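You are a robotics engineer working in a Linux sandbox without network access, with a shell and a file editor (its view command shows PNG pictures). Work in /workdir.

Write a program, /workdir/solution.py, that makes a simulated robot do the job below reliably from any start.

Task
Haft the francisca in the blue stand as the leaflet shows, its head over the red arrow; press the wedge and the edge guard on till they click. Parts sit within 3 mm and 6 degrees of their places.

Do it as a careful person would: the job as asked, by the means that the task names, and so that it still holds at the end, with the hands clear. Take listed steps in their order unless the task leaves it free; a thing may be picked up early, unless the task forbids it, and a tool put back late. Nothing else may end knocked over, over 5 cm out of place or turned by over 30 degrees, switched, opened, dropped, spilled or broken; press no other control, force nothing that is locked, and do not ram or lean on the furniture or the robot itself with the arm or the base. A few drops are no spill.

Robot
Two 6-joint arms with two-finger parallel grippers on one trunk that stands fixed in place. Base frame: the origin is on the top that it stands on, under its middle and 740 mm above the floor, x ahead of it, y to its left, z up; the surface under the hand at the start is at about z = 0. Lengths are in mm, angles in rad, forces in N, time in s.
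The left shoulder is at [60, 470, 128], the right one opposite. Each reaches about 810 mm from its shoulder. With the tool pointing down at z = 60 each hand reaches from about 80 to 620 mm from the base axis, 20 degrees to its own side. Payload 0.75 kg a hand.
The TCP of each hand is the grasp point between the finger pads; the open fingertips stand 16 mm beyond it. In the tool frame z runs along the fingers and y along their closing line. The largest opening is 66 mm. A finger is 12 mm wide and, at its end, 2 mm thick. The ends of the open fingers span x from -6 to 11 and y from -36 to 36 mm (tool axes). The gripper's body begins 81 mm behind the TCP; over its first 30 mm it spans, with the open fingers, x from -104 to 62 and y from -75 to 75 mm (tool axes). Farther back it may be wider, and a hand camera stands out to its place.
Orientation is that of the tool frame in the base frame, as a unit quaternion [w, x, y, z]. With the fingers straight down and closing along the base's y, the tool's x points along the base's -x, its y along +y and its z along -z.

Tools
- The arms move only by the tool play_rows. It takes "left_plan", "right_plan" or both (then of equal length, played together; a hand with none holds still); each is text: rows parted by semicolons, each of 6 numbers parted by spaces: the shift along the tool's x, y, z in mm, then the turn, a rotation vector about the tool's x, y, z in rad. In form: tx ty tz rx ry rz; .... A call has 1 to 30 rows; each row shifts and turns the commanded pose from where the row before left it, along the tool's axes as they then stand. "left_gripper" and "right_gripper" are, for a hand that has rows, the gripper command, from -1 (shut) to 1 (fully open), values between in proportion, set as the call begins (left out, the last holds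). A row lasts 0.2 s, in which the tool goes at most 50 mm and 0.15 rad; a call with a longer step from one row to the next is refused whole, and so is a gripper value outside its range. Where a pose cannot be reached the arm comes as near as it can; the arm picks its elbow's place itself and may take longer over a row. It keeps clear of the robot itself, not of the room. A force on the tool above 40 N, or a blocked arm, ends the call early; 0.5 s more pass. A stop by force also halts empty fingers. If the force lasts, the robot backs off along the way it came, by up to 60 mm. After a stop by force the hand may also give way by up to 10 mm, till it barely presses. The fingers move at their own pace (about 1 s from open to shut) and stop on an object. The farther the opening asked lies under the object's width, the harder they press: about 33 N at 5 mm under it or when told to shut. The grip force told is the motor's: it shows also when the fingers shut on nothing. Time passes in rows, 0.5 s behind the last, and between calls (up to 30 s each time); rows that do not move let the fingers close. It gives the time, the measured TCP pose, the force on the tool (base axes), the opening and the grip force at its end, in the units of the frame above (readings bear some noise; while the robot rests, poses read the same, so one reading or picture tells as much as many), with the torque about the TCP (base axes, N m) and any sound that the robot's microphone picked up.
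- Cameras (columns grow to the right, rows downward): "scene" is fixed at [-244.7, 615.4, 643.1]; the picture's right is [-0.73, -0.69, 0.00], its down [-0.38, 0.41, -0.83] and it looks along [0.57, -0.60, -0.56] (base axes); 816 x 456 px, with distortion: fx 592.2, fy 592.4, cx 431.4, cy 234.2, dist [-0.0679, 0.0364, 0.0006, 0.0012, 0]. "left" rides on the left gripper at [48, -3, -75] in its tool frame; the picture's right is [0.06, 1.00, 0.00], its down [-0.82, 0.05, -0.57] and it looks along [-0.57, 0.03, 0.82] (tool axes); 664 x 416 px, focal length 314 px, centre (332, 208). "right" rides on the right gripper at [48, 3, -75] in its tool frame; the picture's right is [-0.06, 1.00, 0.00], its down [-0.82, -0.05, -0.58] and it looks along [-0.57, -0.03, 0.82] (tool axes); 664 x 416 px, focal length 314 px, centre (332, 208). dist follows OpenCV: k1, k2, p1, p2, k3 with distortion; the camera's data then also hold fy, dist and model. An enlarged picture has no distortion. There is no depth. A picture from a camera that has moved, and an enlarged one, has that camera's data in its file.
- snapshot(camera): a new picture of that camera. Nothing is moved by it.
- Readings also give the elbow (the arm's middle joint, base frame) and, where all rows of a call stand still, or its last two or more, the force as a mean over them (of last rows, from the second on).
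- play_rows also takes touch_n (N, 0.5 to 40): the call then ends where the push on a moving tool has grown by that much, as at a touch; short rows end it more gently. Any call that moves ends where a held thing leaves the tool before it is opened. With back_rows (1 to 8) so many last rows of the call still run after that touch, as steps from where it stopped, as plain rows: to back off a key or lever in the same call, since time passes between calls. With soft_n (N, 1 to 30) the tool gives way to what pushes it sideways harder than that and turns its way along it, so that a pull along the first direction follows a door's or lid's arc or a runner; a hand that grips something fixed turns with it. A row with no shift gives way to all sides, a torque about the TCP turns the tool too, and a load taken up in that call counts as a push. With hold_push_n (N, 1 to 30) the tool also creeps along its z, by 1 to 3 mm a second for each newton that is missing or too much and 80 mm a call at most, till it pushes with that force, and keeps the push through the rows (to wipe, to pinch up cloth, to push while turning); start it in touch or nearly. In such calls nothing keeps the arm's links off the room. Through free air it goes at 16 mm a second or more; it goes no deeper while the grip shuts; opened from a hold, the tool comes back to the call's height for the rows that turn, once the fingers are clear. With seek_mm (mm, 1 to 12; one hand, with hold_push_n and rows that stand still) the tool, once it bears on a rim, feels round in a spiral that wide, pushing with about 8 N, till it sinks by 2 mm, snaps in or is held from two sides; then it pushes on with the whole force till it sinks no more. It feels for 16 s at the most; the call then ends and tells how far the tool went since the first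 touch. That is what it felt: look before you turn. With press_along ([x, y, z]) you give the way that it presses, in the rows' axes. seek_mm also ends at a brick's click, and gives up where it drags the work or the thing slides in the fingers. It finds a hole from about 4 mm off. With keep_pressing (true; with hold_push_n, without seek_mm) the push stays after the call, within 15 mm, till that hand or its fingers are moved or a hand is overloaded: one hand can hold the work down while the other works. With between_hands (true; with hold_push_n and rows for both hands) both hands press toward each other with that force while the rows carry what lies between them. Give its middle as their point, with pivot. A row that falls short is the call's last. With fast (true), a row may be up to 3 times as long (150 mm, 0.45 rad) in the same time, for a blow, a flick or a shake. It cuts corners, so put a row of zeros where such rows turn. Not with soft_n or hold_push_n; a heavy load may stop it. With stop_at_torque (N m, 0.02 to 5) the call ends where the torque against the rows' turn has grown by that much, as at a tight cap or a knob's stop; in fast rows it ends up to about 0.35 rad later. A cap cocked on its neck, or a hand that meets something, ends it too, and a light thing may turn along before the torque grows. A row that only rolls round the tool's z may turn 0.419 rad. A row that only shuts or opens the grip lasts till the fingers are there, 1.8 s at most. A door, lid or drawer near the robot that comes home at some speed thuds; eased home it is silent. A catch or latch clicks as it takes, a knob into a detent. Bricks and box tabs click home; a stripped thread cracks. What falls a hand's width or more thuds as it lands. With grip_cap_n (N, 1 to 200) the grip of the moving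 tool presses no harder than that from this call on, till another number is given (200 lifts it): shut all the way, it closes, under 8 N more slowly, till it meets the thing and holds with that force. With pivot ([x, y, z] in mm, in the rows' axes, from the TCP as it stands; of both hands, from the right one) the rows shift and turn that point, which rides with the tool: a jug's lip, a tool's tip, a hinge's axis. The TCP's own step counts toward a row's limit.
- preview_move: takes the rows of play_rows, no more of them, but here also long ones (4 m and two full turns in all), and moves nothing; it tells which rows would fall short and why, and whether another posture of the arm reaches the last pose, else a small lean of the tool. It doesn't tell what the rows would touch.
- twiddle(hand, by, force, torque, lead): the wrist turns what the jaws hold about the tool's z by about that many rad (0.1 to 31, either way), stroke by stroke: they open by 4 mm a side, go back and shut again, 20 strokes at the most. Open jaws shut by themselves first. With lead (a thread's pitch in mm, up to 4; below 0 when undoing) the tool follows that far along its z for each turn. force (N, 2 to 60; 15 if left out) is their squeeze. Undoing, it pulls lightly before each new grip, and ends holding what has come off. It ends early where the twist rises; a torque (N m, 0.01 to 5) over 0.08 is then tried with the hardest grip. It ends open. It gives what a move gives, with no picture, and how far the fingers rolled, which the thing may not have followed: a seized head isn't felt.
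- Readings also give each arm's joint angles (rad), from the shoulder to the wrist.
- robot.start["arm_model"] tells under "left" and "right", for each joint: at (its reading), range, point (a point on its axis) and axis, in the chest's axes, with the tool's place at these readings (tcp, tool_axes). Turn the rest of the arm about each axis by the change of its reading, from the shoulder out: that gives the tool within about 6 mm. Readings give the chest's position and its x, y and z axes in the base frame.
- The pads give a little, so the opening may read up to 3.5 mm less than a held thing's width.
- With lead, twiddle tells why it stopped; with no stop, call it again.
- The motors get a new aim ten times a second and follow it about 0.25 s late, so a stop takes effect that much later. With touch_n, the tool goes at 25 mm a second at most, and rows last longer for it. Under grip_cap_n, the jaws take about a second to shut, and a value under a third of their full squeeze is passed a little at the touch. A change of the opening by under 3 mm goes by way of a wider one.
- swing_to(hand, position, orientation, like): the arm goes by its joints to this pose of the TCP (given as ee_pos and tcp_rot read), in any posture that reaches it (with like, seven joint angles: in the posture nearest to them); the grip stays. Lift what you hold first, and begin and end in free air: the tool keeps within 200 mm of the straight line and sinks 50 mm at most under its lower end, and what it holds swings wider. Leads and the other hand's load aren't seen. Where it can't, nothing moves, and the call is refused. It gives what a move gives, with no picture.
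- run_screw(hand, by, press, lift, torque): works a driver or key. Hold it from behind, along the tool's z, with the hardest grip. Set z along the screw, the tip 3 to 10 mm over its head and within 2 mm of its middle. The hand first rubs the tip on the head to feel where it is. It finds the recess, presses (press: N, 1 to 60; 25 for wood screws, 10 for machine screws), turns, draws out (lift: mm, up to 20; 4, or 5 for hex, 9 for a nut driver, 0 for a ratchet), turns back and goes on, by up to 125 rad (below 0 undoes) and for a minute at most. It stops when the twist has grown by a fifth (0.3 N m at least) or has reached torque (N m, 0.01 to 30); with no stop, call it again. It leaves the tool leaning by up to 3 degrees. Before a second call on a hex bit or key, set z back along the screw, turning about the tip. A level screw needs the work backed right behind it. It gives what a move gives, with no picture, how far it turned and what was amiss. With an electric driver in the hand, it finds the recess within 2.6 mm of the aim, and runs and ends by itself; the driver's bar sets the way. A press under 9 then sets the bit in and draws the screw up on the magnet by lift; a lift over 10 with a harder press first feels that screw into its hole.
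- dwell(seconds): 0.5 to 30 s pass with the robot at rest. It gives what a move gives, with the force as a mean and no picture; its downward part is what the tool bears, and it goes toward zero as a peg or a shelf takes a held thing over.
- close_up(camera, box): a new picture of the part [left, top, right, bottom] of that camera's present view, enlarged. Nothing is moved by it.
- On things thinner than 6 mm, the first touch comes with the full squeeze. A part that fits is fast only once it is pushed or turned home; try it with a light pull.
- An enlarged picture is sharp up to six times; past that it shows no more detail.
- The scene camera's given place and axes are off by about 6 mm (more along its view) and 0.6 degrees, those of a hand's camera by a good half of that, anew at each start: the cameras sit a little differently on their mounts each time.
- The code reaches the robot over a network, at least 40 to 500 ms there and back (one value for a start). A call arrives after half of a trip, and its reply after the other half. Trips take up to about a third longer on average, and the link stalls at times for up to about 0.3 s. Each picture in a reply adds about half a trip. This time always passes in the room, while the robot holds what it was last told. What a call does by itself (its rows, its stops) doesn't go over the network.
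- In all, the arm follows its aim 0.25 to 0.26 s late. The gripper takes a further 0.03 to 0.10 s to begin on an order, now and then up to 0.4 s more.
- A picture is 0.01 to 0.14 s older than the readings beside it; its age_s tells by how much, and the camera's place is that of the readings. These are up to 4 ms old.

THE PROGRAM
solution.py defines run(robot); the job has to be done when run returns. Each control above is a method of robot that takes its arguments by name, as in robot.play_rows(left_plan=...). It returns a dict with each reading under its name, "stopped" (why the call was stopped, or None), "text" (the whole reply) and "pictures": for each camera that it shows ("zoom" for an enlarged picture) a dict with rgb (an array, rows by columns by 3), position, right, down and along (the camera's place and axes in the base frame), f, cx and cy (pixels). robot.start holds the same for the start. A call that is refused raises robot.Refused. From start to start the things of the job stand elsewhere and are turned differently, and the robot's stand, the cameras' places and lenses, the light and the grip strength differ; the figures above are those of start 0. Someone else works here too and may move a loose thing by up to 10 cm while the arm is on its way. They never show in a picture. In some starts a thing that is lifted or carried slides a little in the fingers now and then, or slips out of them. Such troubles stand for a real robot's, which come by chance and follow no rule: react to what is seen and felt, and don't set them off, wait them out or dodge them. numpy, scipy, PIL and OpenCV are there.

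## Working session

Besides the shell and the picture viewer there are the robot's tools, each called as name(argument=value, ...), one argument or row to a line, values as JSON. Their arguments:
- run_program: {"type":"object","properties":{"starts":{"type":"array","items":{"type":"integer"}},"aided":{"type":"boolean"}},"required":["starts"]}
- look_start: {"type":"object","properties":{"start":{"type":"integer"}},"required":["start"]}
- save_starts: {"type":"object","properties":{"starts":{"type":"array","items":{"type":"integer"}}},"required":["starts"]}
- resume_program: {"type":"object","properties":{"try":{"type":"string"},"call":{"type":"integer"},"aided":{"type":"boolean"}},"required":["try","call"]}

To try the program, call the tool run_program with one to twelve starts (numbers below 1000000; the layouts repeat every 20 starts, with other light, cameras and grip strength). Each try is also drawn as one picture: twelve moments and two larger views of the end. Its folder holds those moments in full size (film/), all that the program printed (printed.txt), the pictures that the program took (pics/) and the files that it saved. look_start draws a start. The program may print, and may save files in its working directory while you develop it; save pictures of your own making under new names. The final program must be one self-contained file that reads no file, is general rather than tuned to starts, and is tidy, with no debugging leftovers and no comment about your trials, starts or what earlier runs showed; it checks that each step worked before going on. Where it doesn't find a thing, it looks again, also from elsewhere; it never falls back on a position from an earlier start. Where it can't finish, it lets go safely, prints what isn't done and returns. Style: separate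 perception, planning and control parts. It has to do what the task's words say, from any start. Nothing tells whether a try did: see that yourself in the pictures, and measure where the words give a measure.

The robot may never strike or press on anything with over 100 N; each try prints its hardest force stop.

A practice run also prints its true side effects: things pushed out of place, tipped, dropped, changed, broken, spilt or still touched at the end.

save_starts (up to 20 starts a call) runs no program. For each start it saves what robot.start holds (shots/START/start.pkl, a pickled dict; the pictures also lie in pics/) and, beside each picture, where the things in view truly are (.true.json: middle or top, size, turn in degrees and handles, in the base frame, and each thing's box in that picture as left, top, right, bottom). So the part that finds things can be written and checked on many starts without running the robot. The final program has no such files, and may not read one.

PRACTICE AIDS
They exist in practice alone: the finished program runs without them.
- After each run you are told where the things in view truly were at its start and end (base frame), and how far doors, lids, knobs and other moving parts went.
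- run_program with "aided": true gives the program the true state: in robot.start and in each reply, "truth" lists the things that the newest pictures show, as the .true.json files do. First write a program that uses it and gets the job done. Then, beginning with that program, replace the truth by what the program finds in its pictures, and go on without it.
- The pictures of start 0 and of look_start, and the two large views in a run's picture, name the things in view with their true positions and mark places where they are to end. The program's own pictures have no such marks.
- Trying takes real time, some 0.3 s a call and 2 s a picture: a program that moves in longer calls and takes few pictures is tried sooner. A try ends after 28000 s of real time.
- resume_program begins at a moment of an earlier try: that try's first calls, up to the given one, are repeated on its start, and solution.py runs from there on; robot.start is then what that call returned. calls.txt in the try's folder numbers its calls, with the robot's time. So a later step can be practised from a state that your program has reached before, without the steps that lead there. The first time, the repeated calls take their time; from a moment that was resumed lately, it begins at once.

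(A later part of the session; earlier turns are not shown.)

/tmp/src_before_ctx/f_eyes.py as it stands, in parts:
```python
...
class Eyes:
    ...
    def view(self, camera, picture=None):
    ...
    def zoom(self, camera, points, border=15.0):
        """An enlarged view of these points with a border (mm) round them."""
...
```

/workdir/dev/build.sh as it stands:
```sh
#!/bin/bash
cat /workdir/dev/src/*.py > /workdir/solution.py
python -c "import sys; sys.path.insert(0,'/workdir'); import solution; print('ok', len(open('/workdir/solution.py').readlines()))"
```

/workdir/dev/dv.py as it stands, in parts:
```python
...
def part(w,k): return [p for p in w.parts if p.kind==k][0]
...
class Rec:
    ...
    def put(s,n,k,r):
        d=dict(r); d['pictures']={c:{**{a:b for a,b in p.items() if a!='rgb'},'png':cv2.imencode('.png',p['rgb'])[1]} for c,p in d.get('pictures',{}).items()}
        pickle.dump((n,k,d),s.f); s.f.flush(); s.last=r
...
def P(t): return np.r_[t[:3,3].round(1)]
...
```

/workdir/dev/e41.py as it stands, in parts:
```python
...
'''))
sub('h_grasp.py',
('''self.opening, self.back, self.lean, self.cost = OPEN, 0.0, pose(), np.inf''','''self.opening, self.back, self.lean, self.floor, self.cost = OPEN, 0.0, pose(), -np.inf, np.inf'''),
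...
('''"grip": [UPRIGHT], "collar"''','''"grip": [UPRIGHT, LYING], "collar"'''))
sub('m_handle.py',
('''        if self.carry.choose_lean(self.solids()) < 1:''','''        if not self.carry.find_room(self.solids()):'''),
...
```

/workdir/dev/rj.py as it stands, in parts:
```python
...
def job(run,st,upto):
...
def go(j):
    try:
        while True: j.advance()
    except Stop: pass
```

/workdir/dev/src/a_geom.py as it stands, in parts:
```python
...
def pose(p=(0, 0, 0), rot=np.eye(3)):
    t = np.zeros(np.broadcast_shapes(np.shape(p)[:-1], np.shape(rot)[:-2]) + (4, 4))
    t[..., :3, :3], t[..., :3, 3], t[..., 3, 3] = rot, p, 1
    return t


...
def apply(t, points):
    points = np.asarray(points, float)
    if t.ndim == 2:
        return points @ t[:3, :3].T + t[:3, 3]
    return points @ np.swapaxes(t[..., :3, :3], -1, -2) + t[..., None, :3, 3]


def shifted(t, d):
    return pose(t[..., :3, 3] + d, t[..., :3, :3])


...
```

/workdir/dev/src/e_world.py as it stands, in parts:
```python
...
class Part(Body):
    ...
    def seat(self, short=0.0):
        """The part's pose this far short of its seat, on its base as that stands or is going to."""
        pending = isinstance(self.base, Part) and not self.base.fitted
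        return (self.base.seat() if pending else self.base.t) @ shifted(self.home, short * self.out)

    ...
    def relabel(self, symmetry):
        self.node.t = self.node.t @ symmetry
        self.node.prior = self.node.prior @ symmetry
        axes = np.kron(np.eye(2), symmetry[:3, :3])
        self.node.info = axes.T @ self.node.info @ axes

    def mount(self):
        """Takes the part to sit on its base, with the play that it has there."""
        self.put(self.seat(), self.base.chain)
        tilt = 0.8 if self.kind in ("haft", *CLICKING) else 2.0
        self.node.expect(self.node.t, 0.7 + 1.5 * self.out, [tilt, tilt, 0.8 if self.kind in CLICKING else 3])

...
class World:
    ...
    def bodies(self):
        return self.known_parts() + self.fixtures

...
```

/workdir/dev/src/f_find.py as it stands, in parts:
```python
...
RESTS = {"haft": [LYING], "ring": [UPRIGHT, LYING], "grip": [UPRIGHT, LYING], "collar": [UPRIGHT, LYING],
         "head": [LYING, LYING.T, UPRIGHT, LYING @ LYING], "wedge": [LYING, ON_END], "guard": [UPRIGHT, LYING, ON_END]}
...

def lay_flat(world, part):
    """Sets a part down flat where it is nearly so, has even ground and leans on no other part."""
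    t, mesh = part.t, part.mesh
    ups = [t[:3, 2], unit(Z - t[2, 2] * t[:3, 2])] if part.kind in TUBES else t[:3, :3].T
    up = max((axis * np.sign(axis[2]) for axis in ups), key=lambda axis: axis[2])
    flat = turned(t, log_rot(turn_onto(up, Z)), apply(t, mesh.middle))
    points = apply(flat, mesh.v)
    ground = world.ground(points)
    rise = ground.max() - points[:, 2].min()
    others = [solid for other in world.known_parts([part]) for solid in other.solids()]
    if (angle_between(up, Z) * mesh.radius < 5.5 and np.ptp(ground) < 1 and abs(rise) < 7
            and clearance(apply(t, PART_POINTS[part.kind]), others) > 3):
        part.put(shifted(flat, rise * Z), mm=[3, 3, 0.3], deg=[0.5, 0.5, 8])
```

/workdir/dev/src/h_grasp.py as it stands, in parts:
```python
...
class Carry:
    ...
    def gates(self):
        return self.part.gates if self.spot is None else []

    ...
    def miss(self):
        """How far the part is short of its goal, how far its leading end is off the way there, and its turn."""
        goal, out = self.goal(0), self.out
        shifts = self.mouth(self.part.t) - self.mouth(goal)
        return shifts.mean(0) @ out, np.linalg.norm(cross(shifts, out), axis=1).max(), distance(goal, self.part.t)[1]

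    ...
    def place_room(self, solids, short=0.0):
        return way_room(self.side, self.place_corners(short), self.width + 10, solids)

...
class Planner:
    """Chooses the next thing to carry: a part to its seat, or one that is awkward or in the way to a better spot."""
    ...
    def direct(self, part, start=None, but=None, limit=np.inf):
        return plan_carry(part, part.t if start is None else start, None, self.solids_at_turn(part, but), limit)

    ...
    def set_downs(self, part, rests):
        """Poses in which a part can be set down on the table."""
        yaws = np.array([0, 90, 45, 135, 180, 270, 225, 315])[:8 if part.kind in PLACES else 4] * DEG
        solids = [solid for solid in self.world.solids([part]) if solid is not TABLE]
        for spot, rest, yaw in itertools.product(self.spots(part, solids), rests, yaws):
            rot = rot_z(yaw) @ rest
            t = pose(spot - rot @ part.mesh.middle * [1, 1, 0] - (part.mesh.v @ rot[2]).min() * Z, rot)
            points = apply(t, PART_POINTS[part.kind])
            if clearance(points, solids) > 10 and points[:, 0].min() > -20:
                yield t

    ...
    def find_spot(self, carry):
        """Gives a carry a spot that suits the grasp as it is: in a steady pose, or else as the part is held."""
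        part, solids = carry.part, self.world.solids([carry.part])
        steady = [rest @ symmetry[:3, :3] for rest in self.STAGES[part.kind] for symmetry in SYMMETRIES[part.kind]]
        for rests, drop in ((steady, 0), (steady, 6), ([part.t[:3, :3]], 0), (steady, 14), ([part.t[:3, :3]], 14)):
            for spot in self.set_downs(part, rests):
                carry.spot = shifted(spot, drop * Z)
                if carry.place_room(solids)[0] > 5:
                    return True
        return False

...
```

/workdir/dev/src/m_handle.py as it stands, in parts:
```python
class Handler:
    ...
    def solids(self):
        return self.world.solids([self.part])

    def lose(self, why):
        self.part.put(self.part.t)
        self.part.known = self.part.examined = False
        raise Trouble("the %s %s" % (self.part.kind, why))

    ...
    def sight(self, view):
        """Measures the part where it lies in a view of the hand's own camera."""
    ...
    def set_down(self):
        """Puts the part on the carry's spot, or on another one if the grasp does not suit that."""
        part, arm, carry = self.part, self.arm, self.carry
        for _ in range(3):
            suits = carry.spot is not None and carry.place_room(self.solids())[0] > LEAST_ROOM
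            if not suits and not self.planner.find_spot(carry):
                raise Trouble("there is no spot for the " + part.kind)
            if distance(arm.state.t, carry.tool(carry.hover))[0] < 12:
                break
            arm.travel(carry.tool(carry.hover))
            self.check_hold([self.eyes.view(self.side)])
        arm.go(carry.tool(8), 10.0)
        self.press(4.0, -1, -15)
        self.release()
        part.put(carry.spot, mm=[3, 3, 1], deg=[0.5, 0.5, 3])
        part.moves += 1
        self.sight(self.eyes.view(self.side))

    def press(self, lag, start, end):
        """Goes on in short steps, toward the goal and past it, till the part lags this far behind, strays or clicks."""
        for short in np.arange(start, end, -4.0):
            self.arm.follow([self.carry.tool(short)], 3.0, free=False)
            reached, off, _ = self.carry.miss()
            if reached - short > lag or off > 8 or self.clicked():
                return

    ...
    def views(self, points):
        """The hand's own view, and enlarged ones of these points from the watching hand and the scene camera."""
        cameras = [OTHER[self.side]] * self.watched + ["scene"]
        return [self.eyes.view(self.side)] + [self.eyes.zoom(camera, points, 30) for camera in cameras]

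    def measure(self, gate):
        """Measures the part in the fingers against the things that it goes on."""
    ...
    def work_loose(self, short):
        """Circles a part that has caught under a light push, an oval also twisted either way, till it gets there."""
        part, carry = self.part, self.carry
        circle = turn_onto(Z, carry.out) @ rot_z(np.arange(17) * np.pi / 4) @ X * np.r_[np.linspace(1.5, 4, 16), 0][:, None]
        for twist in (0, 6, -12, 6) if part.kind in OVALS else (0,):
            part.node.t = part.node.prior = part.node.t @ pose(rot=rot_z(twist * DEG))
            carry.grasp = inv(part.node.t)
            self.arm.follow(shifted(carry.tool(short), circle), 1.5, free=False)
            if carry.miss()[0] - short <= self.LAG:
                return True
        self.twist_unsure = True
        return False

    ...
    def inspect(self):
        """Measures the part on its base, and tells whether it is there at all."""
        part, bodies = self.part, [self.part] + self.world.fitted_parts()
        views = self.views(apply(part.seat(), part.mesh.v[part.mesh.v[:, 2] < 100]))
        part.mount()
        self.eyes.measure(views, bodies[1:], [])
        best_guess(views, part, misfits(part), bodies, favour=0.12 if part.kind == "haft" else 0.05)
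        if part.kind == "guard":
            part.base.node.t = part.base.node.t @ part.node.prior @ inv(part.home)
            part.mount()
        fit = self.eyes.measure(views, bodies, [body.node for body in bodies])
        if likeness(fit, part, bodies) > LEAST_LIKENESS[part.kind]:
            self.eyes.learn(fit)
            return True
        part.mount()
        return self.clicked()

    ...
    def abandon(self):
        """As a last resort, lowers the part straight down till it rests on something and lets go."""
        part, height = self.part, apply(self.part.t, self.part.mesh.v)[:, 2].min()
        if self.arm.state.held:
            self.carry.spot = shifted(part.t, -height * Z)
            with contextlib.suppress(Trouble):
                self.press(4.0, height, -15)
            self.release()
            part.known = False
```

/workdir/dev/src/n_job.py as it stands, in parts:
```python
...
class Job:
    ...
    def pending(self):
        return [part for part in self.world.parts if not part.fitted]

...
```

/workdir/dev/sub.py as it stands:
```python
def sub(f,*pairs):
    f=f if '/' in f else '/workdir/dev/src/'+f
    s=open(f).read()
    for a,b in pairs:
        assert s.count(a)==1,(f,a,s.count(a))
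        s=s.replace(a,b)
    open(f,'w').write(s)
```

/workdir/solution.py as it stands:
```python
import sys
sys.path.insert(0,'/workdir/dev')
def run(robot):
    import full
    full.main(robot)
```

```bash
cd /workdir/dev; cat > e42.py <<'E'
from sub import sub
sub('m_handle.py',
('''        part.mount()
        self.eyes.measure(views, bodies[1:], [])
''','''        if part.kind == "haft":
            views.append(self.eyes.zoom("scene", apply(part.seat(), np.outer((HAFT_SHOULDER, HAFT_TIP + part.gates[0]), Z))))
        part.mount()
        self.eyes.measure(views, bodies[1:], [])
'''))
E
python e42.py; for s in 140 141; do sed -n '/CARRY head/,/CARRY wedge/p' /workdir/runs/047_start$s/dev.txt | cut -c1-200 | grep -v "blind\|locate\|STATE" | head -60; echo; done
```

```text
CARRY head right cost 0.4 spot None w 12 open 34 back 50 grasp [48.   0.  28.5] call 305 t None
  travel left [424. 405. 348.] err 2.3 call 306
  travel right [ 349. -340.  108.] err 2.9 call 309
   fit 40 head [0.78] E[-1.7 -0.8 -0.3] y-1 t1/91 L 0.98 arm 1.3/0.4
   fit 41 head [0.74] E[-1.2 -0.9  1.2] y-1 t1/91 L 0.94 arm 0.4/0.2
  take [ 0.8 -0.2  0.9  0.2  0.  -0. ] width 14.9
   hold 42 0.82 [ 0.5 -1.3 -0.3 -0.3 -0.5  0.9] 14.8 E[-1.5 -0.3  1.2] y30 t1/91
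  travel right [314. -67. 328.] err 1.9 call 318
  travel left [221. -22. 298.] err 2.6 call 319
   hold  0.73 [-0.6  0.5  0.9  0.5  1.6 -0.2] 14.8 E[-2.7 -1.7  0.1] y22 t2/92
   fit 43 head [0.63 0.46 0.55] E[-3.1 -0.4  2.4] y23 t2/92 haft [0.47 0.64 0.58] E[-1.5 -0.5  2.2] y-0 t0/0 L 0.71 arm 2.6/0.4 1.8/0.1
  measure gate 50.7 short 66.1 off 1.5 turn 2.2 lean 0
  aligned 5 short 59.9 off 0.5 turn 0.3
  FORCED MISS ['head', [6, 0, 0]]
  LOOSE short 46.0 off 2.1 turn 1.1 -> True short 43.0 off 0.1 turn 0.6
  advance 38.7 True short 43.0 off 0.1 turn 0.6 [-5.1 -6.9 -6.9]
   hold  0.45 [ 1.7  5.1  7.8  1.6 14.9  1.3] 14.8 E[-3.9 -9.1  0.2] y1 t15/106
   fit 44 head [0.41 0.24 0.21] E[-2.9 -6.7 -1. ] y1 t17/106 haft [0.33 0.67 0.61] E[-1.4 -0.3  2.6] y-0 t1/1 L 0.42 arm 2.2/0.3 2.4/0.4
  !! TROUBLE the head does not lie in the fingers as it should call 332
  travel left [423. 403. 346.] err 5.0 call 335
  travel right [ 500. -430.   96.] err 2.5 call 337
   hold 45 0.91 [-6.2 -0.2 -1.8 -2.4  0.6 -1.5] 14.8 E[-1.4 -1.4 -1.4] y2 t18/106
  press 4 short -11.0 off 1.9 turn 0.4 [2.  0.7 0.6] []
   fit 46 head [0.51] E[ 0.4 -5.3 17.2] y3 t17/90 L 0.65 arm 4.1/0.5
   fit 47 head [0.5] E[-1.4  0.9 15.9] y3 t18/90 L 0.65 arm 1.6/0.5
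CARRY head right cost 0.4 spot None w 12 open 34 back 50 grasp [48.   0.  28.5] call 347 t None
  travel right [ 503. -463.   85.] err 0.8 call 349
   fit 48 head [0.48] E[-0.6  1.2 15.4] y2 t18/90 L 0.57 arm 0.4/0.2
   fit 49 head [0.57] E[-0.3  5.9 19. ] y1 t17/90 L 0.72 arm 0.4/0.1
   fit 50 head [0.45] E[ 0.2  7.3 18.3] y1 t17/90 L 0.51 arm 0.6/0.2
   fit 51 head [0.55] E[ 0.  12.1 21. ] y1 t16/90 L 0.69 arm 0.2/0.1
  take [ 0.1 -1.9  1.3  0.1  0.3  0.4] width 13.9
  !! TROUBLE the right arm was stopped: stopped in row 7 (right hand): the held thing left the tool; the commanded pose is now the measured one call 356
  !! TROUBLE the head has slipped out of the fingers call 358
  travel right [ 424. -406.  351.] err 1.3 call 362
  travel right [ 390. -489.  300.] err 1.0 call 365
  travel right [ 424. -406.  351.] err 1.3 call 368
  travel left [478. 116. 172.] err 3.7 call 369
  travel left [424. 404. 348.] err 2.6 call 371
  travel right [ 320. -420.  301.] err 0.7 call 372
  identify 4 [ 511. -434.   31.] 2 True
 found 
    guard [ 248.2 -486.7   13.4] E[-0.8 -2.7 -0.5] y0 t0/0 stand [314.6 -21.3   0. ] call 374
CARRY head right cost 0.9 spot None w 12 open 34 back 50 grasp [42.6  0.  38.9] call 374 t None
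  travel right [ 504. -452.   87.] err 0.8 call 376
   fit 52 head [0.57] E[-1.1 -1.4  0.7] y-0 t1/90 L 0.63 arm 1.7/0.3
   fit 53 head [0.57] E[-1.1 -1.3  0.7] y-0 t1/90 L 0.64 arm 1.9/0.3
   fit 54 head [0.61] E[-0.6 -1.2  0.2] y0 t0/90 L 0.65 arm 0.8/0.2
   fit 55 head [0.6] E[-0.6 -1.1  0.2] y0 t0/90 L 0.64 arm 0.8/0.1
  take [ 0.2 -0.1  0.9 -0.2 -0.2 -0.3] width 14.7
   hold 56 0.63 [ 0.3 -0.3  0.6 -0.5 -0.2  0.5] 14.7 E[-0.8 -1.5  0.3] y60 t1/90
  travel right [312. -58. 343.] err 3.3 call 386
  travel left [223. -19. 301.] err 3.8 call 387
   hold  0.5 [ 2.3  2.2  2.7  1.2 -0.3 -1.9] 14.7 E[-0.3  3.6  2.4] y-61 t2/90
   fit 57 head [0.54 0.42 0.59] E[-1.1 -2.  -0.8] y-60 t1/90 haft [0.35 0.62 0.61] E[-0.8 -1.5 -0.1] y-0 t0/0 L 0.60 arm 5.0/1.0 6.3/1.0
  measure gate 50.7 short 69.9 off 2.9 turn 1.2 lean 0
   hold  0.52 [ 0.6  0.5  1.1 -1.6 -0.6 -2.4] 14.7 E[-1.  -1.2 -0. ] y30 t2/91
   fit 58 head [0.54 0.42 0.58] E[-0.6 -1.2 -0.3] y33 t0/91 haft [0.46 0.65 0.67] E[-0.8 -1.5  0. ] y-0 t0/0 L 0.61 arm 0.7/0.2 1.7/0.2
  measure gate 50.7 short 65.6 off 1.1 turn 0.4 lean 0
  aligned 11 short 64.5 off 0.5 turn 0.2

CARRY head right cost 1.0 spot None w 12 open 34 back 50 grasp [54.   0.  27.6] call 426 t None
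  travel left [425. 406. 348.] err 2.3 call 427
  travel right [ 399. -307.  103.] err 0.8 call 430
   fit 71 head [0.81] E[-0.4  0.3  0.4] y-1 t0/91 L 1.01 arm 1.1/0.3
   fit 72 head [0.82] E[-0.2  0.3 -0.1] y-1 t0/91 L 1.02 arm 0.5/0.1
  take [-0.4 -0.4  0.4 -0.3 -0.   0.2] width 15.1
   hold 73 0.9 [ 1.7  0.2  0.7  0.5 -0.3 -1. ] 15.1 E[-0.1  0.4  0.6] y65 t1/90
  travel right [366. -22. 330.] err 3.2 call 439
  travel left [267.  30. 300.] err 3.4 call 440
   hold  0.71 [ 0.5 -0.1  0.3  0.1 -0.2  0.1] 15.1 E[ 0.3 -1.2  0.2] y18 t1/91
   fit 74 head [0.66 0.48 0.48] E[ 0.7 -0.9  1. ] y18 t1/91 haft [0.   0.6  0.53] E[0.5 0.  1.7] y-0 t0/0 L 0.69 arm 1.1/0.1 0.6/0.1
  measure gate 50.7 short 68.6 off 1.5 turn 1.0 lean 0
  aligned 6 short 55.3 off 0.3 turn 0.3
  FORCED MISS ['head', [-4.5, 0, 0]]
  advance 38.7 True short 44.3 off 2.6 turn 0.5 [11.4 13.   2.9]
   hold  0.75 [-3.7 -4.5  6.8  0.1 11.9  0.2] 15.1 E[ 0.8 -0.6  1.3] y-2 t13/103
   fit 75 head [0.69 0.47 0.48] E[0.5 0.1 1.4] y-2 t13/103 haft [0.47 0.65 0.64] E[0.4 0.3 2.4] y-0 t0/0 L 0.71 arm 0.7/0.2 0.7/0.1
  !! TROUBLE the head does not lie in the fingers as it should call 452
  travel left [426. 407. 348.] err 2.8 call 455
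  travel right [ 97. 140.  88.] err 4.2 call 456
   hold 76 0.9 [ 0.5 -0.4 -0.5 -0.5 -0.7  0.1] 15.1 E[0.1 0.8 1.6] y-1 t12/104
  press 4 short -11.6 off 0.6 turn 0.4 [-1.8 -0.4  0. ] []
   fit 77 head [0.53] E[ 2.1 -2.1 12.5] y-0 t12/90 L 0.62 arm 3.4/0.7
   fit 78 head [0.7] E[-4.7  6.  14.4] y-1 t12/90 L 0.85 arm 2.3/0.4
CARRY head right cost 1.1 spot None w 12 open 34 back 50 grasp [54.   0.  27.6] call 466 t None
  travel right [120. 123.  81.] err 4.1 call 468
   fit 79 head [0.48] E[-4.9  6.  12.9] y-1 t12/90 L 0.55 arm 0.5/0.2
   fit 80 head [0.46] E[-8.8 10.2 14. ] y-1 t12/90 L 0.57 arm 0.3/0.0
   fit 81 head [0.44] E[-9.6 10.5 14.5] y-1 t12/90 L 0.57 arm 0.1/0.1
   fit 82 head [0.48] E[-9.5 10.5 14.6] y-1 t12/90 L 0.61 arm 0.3/0.1
  take [ 0.9  0.3 -0.6  0.1  0.1  0.1] width 14.9
  !! TROUBLE the right arm was stopped: stopped in row 8 (right hand): the held thing left the tool; the commanded pose is now the measured one call 475
  !! TROUBLE the head has slipped out of the fingers call 477
  travel right [ 423. -406.  350.] err 1.6 call 481
  travel left [213.  78. 182.] err 3.9 call 485
  identify 4 [ 86. 154.  31.] 2 False
  travel left [ 25. 215. 159.] err 2.7 call 488
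  identify 4 [ 83. 162.  31.] 3 True
 found 
    guard [ 123.8 -139.2   13.4] E[-0.2  1.8 -0.6] y-0 t0/0 stand [365.6  30.2   0. ] call 490
CARRY head left cost 2.3 spot None w 12 open 34 back 50 grasp [42.9  0.  34. ] call 490 t None
  travel left [ 74. 172.  73.] err 2.8 call 492
   fit 83 head [0.66] E[-0.3  2.2 -0.2] y0 t0/90 L 0.81 arm 1.6/0.1
   fit 84 head [0.64] E[-0.9  1.4 -0.2] y0 t0/90 L 0.76 arm 0.9/0.1
  take [-0.5  0.2  1.2 -0.1  0.1 -0.2] width 14.5
   hold 85 0.73 [ 0.2  0.2 -0.5 -0.2 -0.5  0.2] 14.5 E[ 0.1  0.5 -0.1] y59 t1/89
  travel left [370. -15. 338.] err 5.7 call 501
  travel right [221.  -1. 314.] err 2.5 call 502
   hold  0.66 [ 0.4  0.1 -0.3  0.1 -0.4  0.1] 14.5 E[ 0.  -0.2  1.8] y50 t1/90
   fit 86 head [0.66 0.55 0.49] E[ 1.1 -0.5  0.7] y50 t0/90 haft [0.   0.66 0.64] E[0.5 0.1 1.2] y-0 t0/0 L 0.67 arm 1.8/0.9 0.9/0.2
  measure gate 50.7 short 67.8 off 4.8 turn 0.6 lean 0
  aligned 6 short 58.0 off 0.3 turn 0.3
  advance 38.7 True short 36.7 off 0.4 turn 0.3 [ 12.2 -14.7   1.7]
   hold  0.49 [-1.7 -1.5  1.7 -1.4 -0.5 -0.2] 14.5 E[ 1.1 -0.8  0.9] y-3 t1/91
   fit 87 head [0.64 0.51 0.55] E[ 0.5 -0.4  0.5] y-4 t1/91 haft [0.   0.86 0.84] E[ 0.8 -0.1  1.8] y0 t0/0 L 0.66 arm 3.1/1.2 0.7/0.1
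  measure gate 50.7 short 36.4 off 1.1 turn 1.2 lean 0
  advance 23.700000000000003 True short 23.0 off 2.8 turn 0.3 [ 12.5 -14.7   1.3]
   hold  0.52 [-1.4 -1.   1.4 -0.9 -0.3 -0. ] 14.5 E[-1.7 -0.4  1.9] y37 t1/91
   fit 88 head [0.64 0.51 0.57] E[ 0.2 -0.4  1. ] y37 t0/91 haft [0.8  0.85 0.88] E[ 0.3 -0.2  0.6] y0 t1/1 L 0.66 arm 2.3/0.3 0.5/0.2
  measure gate 50.7 short 24.0 off 1.5 turn 1.0 lean 0
```

```bash
cd /workdir/dev; cat > e43.py <<'E'
from sub import sub
sub('h_grasp.py',
('''        steady = [rest @ symmetry[:3, :3] for rest in self.STAGES[part.kind] for symmetry in SYMMETRIES[part.kind]]
''','''        steady = sorted((rest @ symmetry[:3, :3] for rest in RESTS[part.kind] for symmetry in SYMMETRIES[part.kind]),
                        key=lambda rest: -rest[2] @ part.t[2, :3])
'''))
sub('m_handle.py',
('''        part.put(carry.spot, mm=[3, 3, 1], deg=[0.5, 0.5, 3])
        part.moves += 1
        self.sight(self.eyes.view(self.side))
''','''        part.put(grounded(carry.spot, part.mesh), mm=[3, 3, 1], deg=[0.5, 0.5, 3])
        part.moves += 1
        if np.abs(part.t[2, :3]).max() < np.cos(2 * DEG):
            self.lose("was put down aslant")
        self.sight(self.eyes.view(self.side))
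'''),
('''        part, height = self.part, apply(self.part.t, self.part.mesh.v)[:, 2].min()
        if self.arm.state.held:
            self.carry.spot = shifted(part.t, -height * Z)
            with contextlib.suppress(Trouble):
                self.press(4.0, height, -15)
''','''        part, carry = self.part, self.carry
        if self.arm.state.held:
            carry.spot = grounded(part.t, part.mesh)
            with contextlib.suppress(Trouble):
                self.press(4.0, carry.miss()[0], -15)
'''))
sub('h_grasp.py',
('''            t = pose(spot - rot @ part.mesh.middle * [1, 1, 0] - (part.mesh.v @ rot[2]).min() * Z, rot)
''','''            t = grounded(pose(spot - rot @ part.mesh.middle, rot), part.mesh)
'''))
sub('f_find.py',
('''def lay_flat(world, part):''','''def grounded(t, mesh):
    """A mesh's pose t, lowered onto the table."""
    return shifted(t, -apply(t, mesh.v)[:, 2].min() * Z)


def lay_flat(world, part):'''))
E
python e43.py; cat > t105.py <<'E'
from rj import *
for run,st,upto in (('047_start146',4,182),('047_start140',None,335),('047_start141',None,455)):
    if st is None:
        import re
        S=[(int(a),int(b)) for a,b in re.findall(r'STATE (\d+) call (\d+)',open(glob.glob(f'/workdir/runs/{run}*')[0]+'/dev.txt').read())]; st=max(a for a,b in S if b<upto)
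    j=job(run,st,upto)
    fs=Planner.find_spot
    def f(s,c):
        t0=time.time(); r=fs(s,c); print(run,'spot',r,P(c.spot),c.spot[2,:3].round(2),c.place_room(s.world.solids([c.part])),time.time()-t0); raise Stop
    Planner.find_spot=f
    try: go(j)
    finally: Planner.find_spot=fs
E
python t105.py
```

```text
diverged at 162 snapshot play_rows
diverged at 329 play_rows snapshot
diverged at 450 snapshot play_rows
```

```bash
cd /workdir/dev; cat > t105.py <<'E'
from rj import *
import re
for run,kind in (('047_start146','grip'),('047_start140','head'),('047_start141','head'),('047_start140','ring'),('047_start141','collar'),('047_start141','haft'),('047_start141','wedge'),('047_start141','guard'),('047_start141','ring')):
    txt=open(glob.glob(f'/workdir/runs/{run}*')[0]+'/dev.txt').read()
    st=int(re.findall(r'STATE (\d+) call \d+\nCARRY %s \w+ cost \S+ spot None'%kind,txt)[-1 if kind=='grip' else 0])
    j=job(run,st,0); p=j.pending()[0]; c=j.planner.direct(p); p.relabel(c.symmetry)
    if kind=='head': c.grasp=c.grasp@pose(PAD)@pose(rot=rot_y(15*DEG))@pose(-PAD)
    p.put(p.seat(c.hover)); t0=time.time(); r=j.planner.find_spot(c)
    print(run,kind,r,P(c.spot),c.spot[2,:3].round(2),'drop',(c.spot[2,3]-grounded(c.spot,p.mesh)[2,3]).round(),c.place_room(j.world.solids([p]))[0].round(1),round(time.time()-t0,1))
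E
python t105.py
```

```text
047_start146 grip True [  60. -160.   21.] [ 0. -1.  0.] drop 6.0 26.2 1.0
047_start140 head True [ 500.  -489.2    2.2] [0. 0. 1.] drop 0.0 30.0 0.0
047_start141 head True [ 65.2 174.8   2.2] [0. 0. 1.] drop 0.0 10.2 0.1
047_start140 ring True [  80. -120.    7.] [0. 0. 1.] drop 0.0 6.6 0.1
047_start141 collar True [140.  40.  14.] [0. 0. 1.] drop 0.0 13.1 0.1Traceback (most recent call last):
  File "/workdir/dev/t105.py", line 5, in <module>
    st=int(re.findall(r'STATE (\d+) call \d+\nCARRY %s \w+ cost \S+ spot None'%kind,txt)[-1 if kind=='grip' else 0])
           ~~~~~~~~~~~~~~~~~~~~~~~~~~~~~~~~~~~~~~~~~~~~~~~~~~~~~~~~~~~~~~~~~~~~~~~~~~~~~^^^^^^^^^^^^^^^^^^^^^^^^^^^
IndexError: list index out of range
```

```bash
cd /workdir/dev; mv miss.json miss.off.json; ./build.sh; python -m pyflakes /workdir/solution.py 2>&1 | head; awk 'length>125' /workdir/solution.py | wc -l
```

```text
ok 2996
python3.13: No module named pyflakes
8
```

run_program(
  starts=[206,213,202,219,204,209],
)

```text
start 206: the program ran to its end; ended at 736 s after 376 calls; force stops 0; side effects: none; picture: runs/048_start206/film.png
truly, at the start (base frame, mm): short hickory haft middle [195.0, -46.0, 25.0], turned 0.0 degrees; brass grip ring middle [322.0, -76.0, 15.0], turned 121.0 degrees; leather grip middle [428.0, 16.0, 15.0], turned 99.0 degrees; brass grip ring middle [268.0, 78.0, 7.0], turned 1.0 degrees; copper collar middle [63.0, 89.0, 14.0], turned 4.0 degrees; blunt francisca head middle [350.0, -324.0, 73.0], turned 91.0 degrees; walnut wedge middle [264.0, -275.0, 32.0], turned -90.0 degrees; red leather edge guard middle [483.0, -117.0, 14.0], turned -74.0 degrees; leaflet middle [545.0, 307.0, 133.0], turned -95.0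 degrees
truly, at the end (base frame, mm): short hickory haft middle [315.0, -22.0, 112.0], turned 90.0 degrees; brass grip ring middle [315.0, -21.0, 31.0], turned 92.0 degrees; leather grip middle [315.0, -21.0, 83.0], turned -90.0 degrees; brass grip ring middle [315.0, -23.0, 135.0], turned -94.0 degrees; copper collar middle [315.0, -24.0, 205.0], turned 88.0 degrees; blunt francisca head middle [315.0, -74.0, 257.0], turned 87.0 degrees; walnut wedge middle [315.0, -25.0, 265.0], turned -92.0 degrees; red leather edge guard middle [314.0, -141.0, 254.0], turned -89.0 degrees; leaflet middle [545.0, 307.0, 133.0], turned -95.0 degrees
The francisca is hafted.

start 213: the program ran to its end; ended at 803 s after 415 calls; force stops 0; side effects: none; picture: runs/048_start213/film.png
truly, at the start (base frame, mm): short hickory haft middle [195.0, -46.0, 25.0], turned 0.0 degrees; brass grip ring middle [330.0, -128.0, 15.0], turned -112.0 degrees; leather grip middle [429.0, 66.0, 15.0], turned -164.0 degrees; brass grip ring middle [261.0, 112.0, 14.0], turned -63.0 degrees; copper collar middle [278.0, 399.0, 14.0], turned 101.0 degrees; blunt francisca head middle [350.0, -324.0, 73.0], turned 91.0 degrees; walnut wedge middle [265.0, -275.0, 32.0], turned -90.0 degrees; red leather edge guard middle [135.0, -229.0, 14.0], turned 106.0 degrees; leaflet middle [541.0, 230.0, 133.0], turned -86.0 degrees
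truly, at the end (base frame, mm): short hickory haft middle [314.0, -22.0, 112.0], turned 91.0 degrees; brass grip ring middle [314.0, -22.0, 135.0], turned -88.0 degrees; leather grip middle [315.0, -22.0, 83.0], turned 91.0 degrees; brass grip ring middle [315.0, -20.0, 31.0], turned -88.0 degrees; copper collar middle [314.0, -24.0, 205.0], turned -88.0 degrees; blunt francisca head middle [316.0, -74.0, 257.0], turned 95.0 degrees; walnut wedge middle [314.0, -24.0, 265.0], turned -87.0 degrees; red leather edge guard middle [318.0, -141.0, 254.0], turned 97.0 degrees; leaflet middle [541.0, 230.0, 133.0], turned -86.0 degrees
The francisca is hafted.

start 202: the program ran to its end; ended at 693 s after 360 calls; force stops 0; side effects: none; picture: runs/048_start202/film.png
truly, at the start (base frame, mm): short hickory haft middle [195.0, 54.0, 25.0], turned 0.0 degrees; brass grip ring middle [213.0, 253.0, 7.0], turned 121.0 degrees; leather grip middle [319.0, 168.0, 19.0], turned -33.0 degrees; brass grip ring middle [254.0, 89.0, 12.0], turned -11.0 degrees; copper collar middle [267.0, 36.0, 22.0], turned 34.0 degrees; blunt francisca head middle [350.0, -224.0, 73.0], turned 91.0 degrees; walnut wedge middle [265.0, -175.0, 32.0], turned -90.0 degrees; red leather edge guard middle [148.0, -265.0, 14.0], turned 86.0 degrees; leaflet middle [517.0, 294.0, 133.0], turned -93.0 degrees
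truly, at the end (base frame, mm): short hickory haft middle [315.0, 78.0, 112.0], turned 90.0 degrees; brass grip ring middle [315.0, 79.0, 31.0], turned 91.0 degrees; leather grip middle [315.0, 78.0, 83.0], turned -90.0 degrees; brass grip ring middle [315.0, 77.0, 135.0], turned 91.0 degrees; copper collar middle [315.0, 76.0, 205.0], turned -89.0 degrees; blunt francisca head middle [315.0, 26.0, 257.0], turned 86.0 degrees; walnut wedge middle [315.0, 75.0, 265.0], turned -89.0 degrees; red leather edge guard middle [314.0, -41.0, 254.0], turned -88.0 degrees; leaflet middle [517.0, 294.0, 133.0], turned -93.0 degrees
The francisca is hafted.

start 219: the program ran to its end; ended at 781 s after 402 calls; force stops 0; side effects: none; picture: runs/048_start219/film.png
truly, at the start (base frame, mm): short hickory haft middle [245.0, 54.0, 25.0], turned 0.0 degrees; brass grip ring middle [529.0, -10.0, 7.0], turned 50.0 degrees; leather grip middle [322.0, 231.0, 55.0], turned -155.0 degrees; brass grip ring middle [139.0, 289.0, 7.0], turned -80.0 degrees; copper collar middle [187.0, 113.0, 14.0], turned 95.0 degrees; blunt francisca head middle [400.0, -224.0, 73.0], turned 91.0 degrees; walnut wedge middle [315.0, -175.0, 32.0], turned -90.0 degrees; red leather edge guard middle [246.0, -295.0, 8.0], turned 113.0 degrees; leaflet middle [546.0, 380.0, 133.0], turned -92.0 degrees
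truly, at the end (base frame, mm): short hickory haft middle [365.0, 78.0, 112.0], turned 90.0 degrees; brass grip ring middle [365.0, 78.0, 135.0], turned 92.0 degrees; leather grip middle [365.0, 79.0, 83.0], turned 90.0 degrees; brass grip ring middle [365.0, 79.0, 31.0], turned 90.0 degrees; copper collar middle [365.0, 76.0, 205.0], turned 94.0 degrees; blunt francisca head middle [365.0, 26.0, 257.0], turned 86.0 degrees; walnut wedge middle [365.0, 75.0, 265.0], turned -91.0 degrees; red leather edge guard middle [364.0, -41.0, 254.0], turned -65.0 degrees; leaflet middle [546.0, 380.0, 133.0], turned -92.0 degrees
The francisca is hafted.

start 204: the program ran to its end; ended at 848 s after 362 calls; force stops 0; side effects: none; picture: runs/048_start204/film.png
truly, at the start (base frame, mm): short hickory haft middle [145.0, 4.0, 25.0], turned 0.0 degrees; brass grip ring middle [367.0, -36.0, 7.0], turned -82.0 degrees; leather grip middle [448.0, 18.0, 45.0], turned -118.0 degrees; brass grip ring middle [353.0, 249.0, 14.0], turned -84.0 degrees; copper collar middle [356.0, -93.0, 14.0], turned 52.0 degrees; blunt francisca head middle [300.0, -274.0, 73.0], turned 91.0 degrees; walnut wedge middle [214.0, -225.0, 32.0], turned -90.0 degrees; red leather edge guard middle [240.0, -391.0, 22.0], turned 68.0 degrees; leaflet middle [490.0, 281.0, 133.0], turned -90.0 degrees
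truly, at the end (base frame, mm): short hickory haft middle [265.0, 28.0, 112.0], turned 90.0 degrees; brass grip ring middle [265.0, 28.0, 135.0], turned -91.0 degrees; leather grip middle [265.0, 29.0, 83.0], turned -91.0 degrees; brass grip ring middle [265.0, 29.0, 31.0], turned -89.0 degrees; copper collar middle [265.0, 26.0, 205.0], turned -91.0 degrees; blunt francisca head middle [265.0, -24.0, 257.0], turned 89.0 degrees; walnut wedge middle [265.0, 25.0, 265.0], turned -91.0 degrees; red leather edge guard middle [265.0, -91.0, 254.0], turned 88.0 degrees; leaflet middle [490.0, 281.0, 133.0], turned -90.0 degrees
The francisca is hafted.

start 209: the program ran to its end; ended at 1369 s after 517 calls; force stops 0; side effects: none; picture: runs/048_start209/film.png
truly, at the start (base frame, mm): short hickory haft middle [145.0, 4.0, 25.0], turned 0.0 degrees; brass grip ring middle [368.0, 162.0, 7.0], turned 30.0 degrees; leather grip middle [37.0, 220.0, 45.0], turned -42.0 degrees; brass grip ring middle [263.0, -36.0, 15.0], turned 12.0 degrees; copper collar middle [205.0, 140.0, 14.0], turned 179.0 degrees; blunt francisca head middle [300.0, -274.0, 73.0], turned 91.0 degrees; walnut wedge middle [215.0, -225.0, 32.0], turned -90.0 degrees; red leather edge guard middle [156.0, -341.0, 21.0], turned -127.0 degrees; leaflet middle [514.0, 290.0, 133.0], turned -90.0 degrees
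truly, at the end (base frame, mm): short hickory haft middle [265.0, 28.0, 112.0], turned -90.0 degrees; brass grip ring middle [265.0, 27.0, 135.0], turned 93.0 degrees; leather grip middle [266.0, 29.0, 83.0], turned -92.0 degrees; brass grip ring middle [265.0, 29.0, 31.0], turned 91.0 degrees; copper collar middle [266.0, 26.0, 205.0], turned 90.0 degrees; blunt francisca head middle [265.0, -24.0, 257.0], turned 90.0 degrees; walnut wedge middle [265.0, 25.0, 265.0], turned -91.0 degrees; red leather edge guard middle [265.0, -91.0, 254.0], turned 82.0 degrees; leaflet middle [514.0, 290.0, 133.0], turned -90.0 degrees
Trouble: the guard is not between the fingers as it should be
Trouble: the haft is not between the fingers as it should be
Trouble: the haft does not lie in the fingers as it should
Trouble: the right arm was stopped: stopped in row 9 (right hand): the held thing left the tool; the commanded pose is now the measured one
The francisca is hafted.
```

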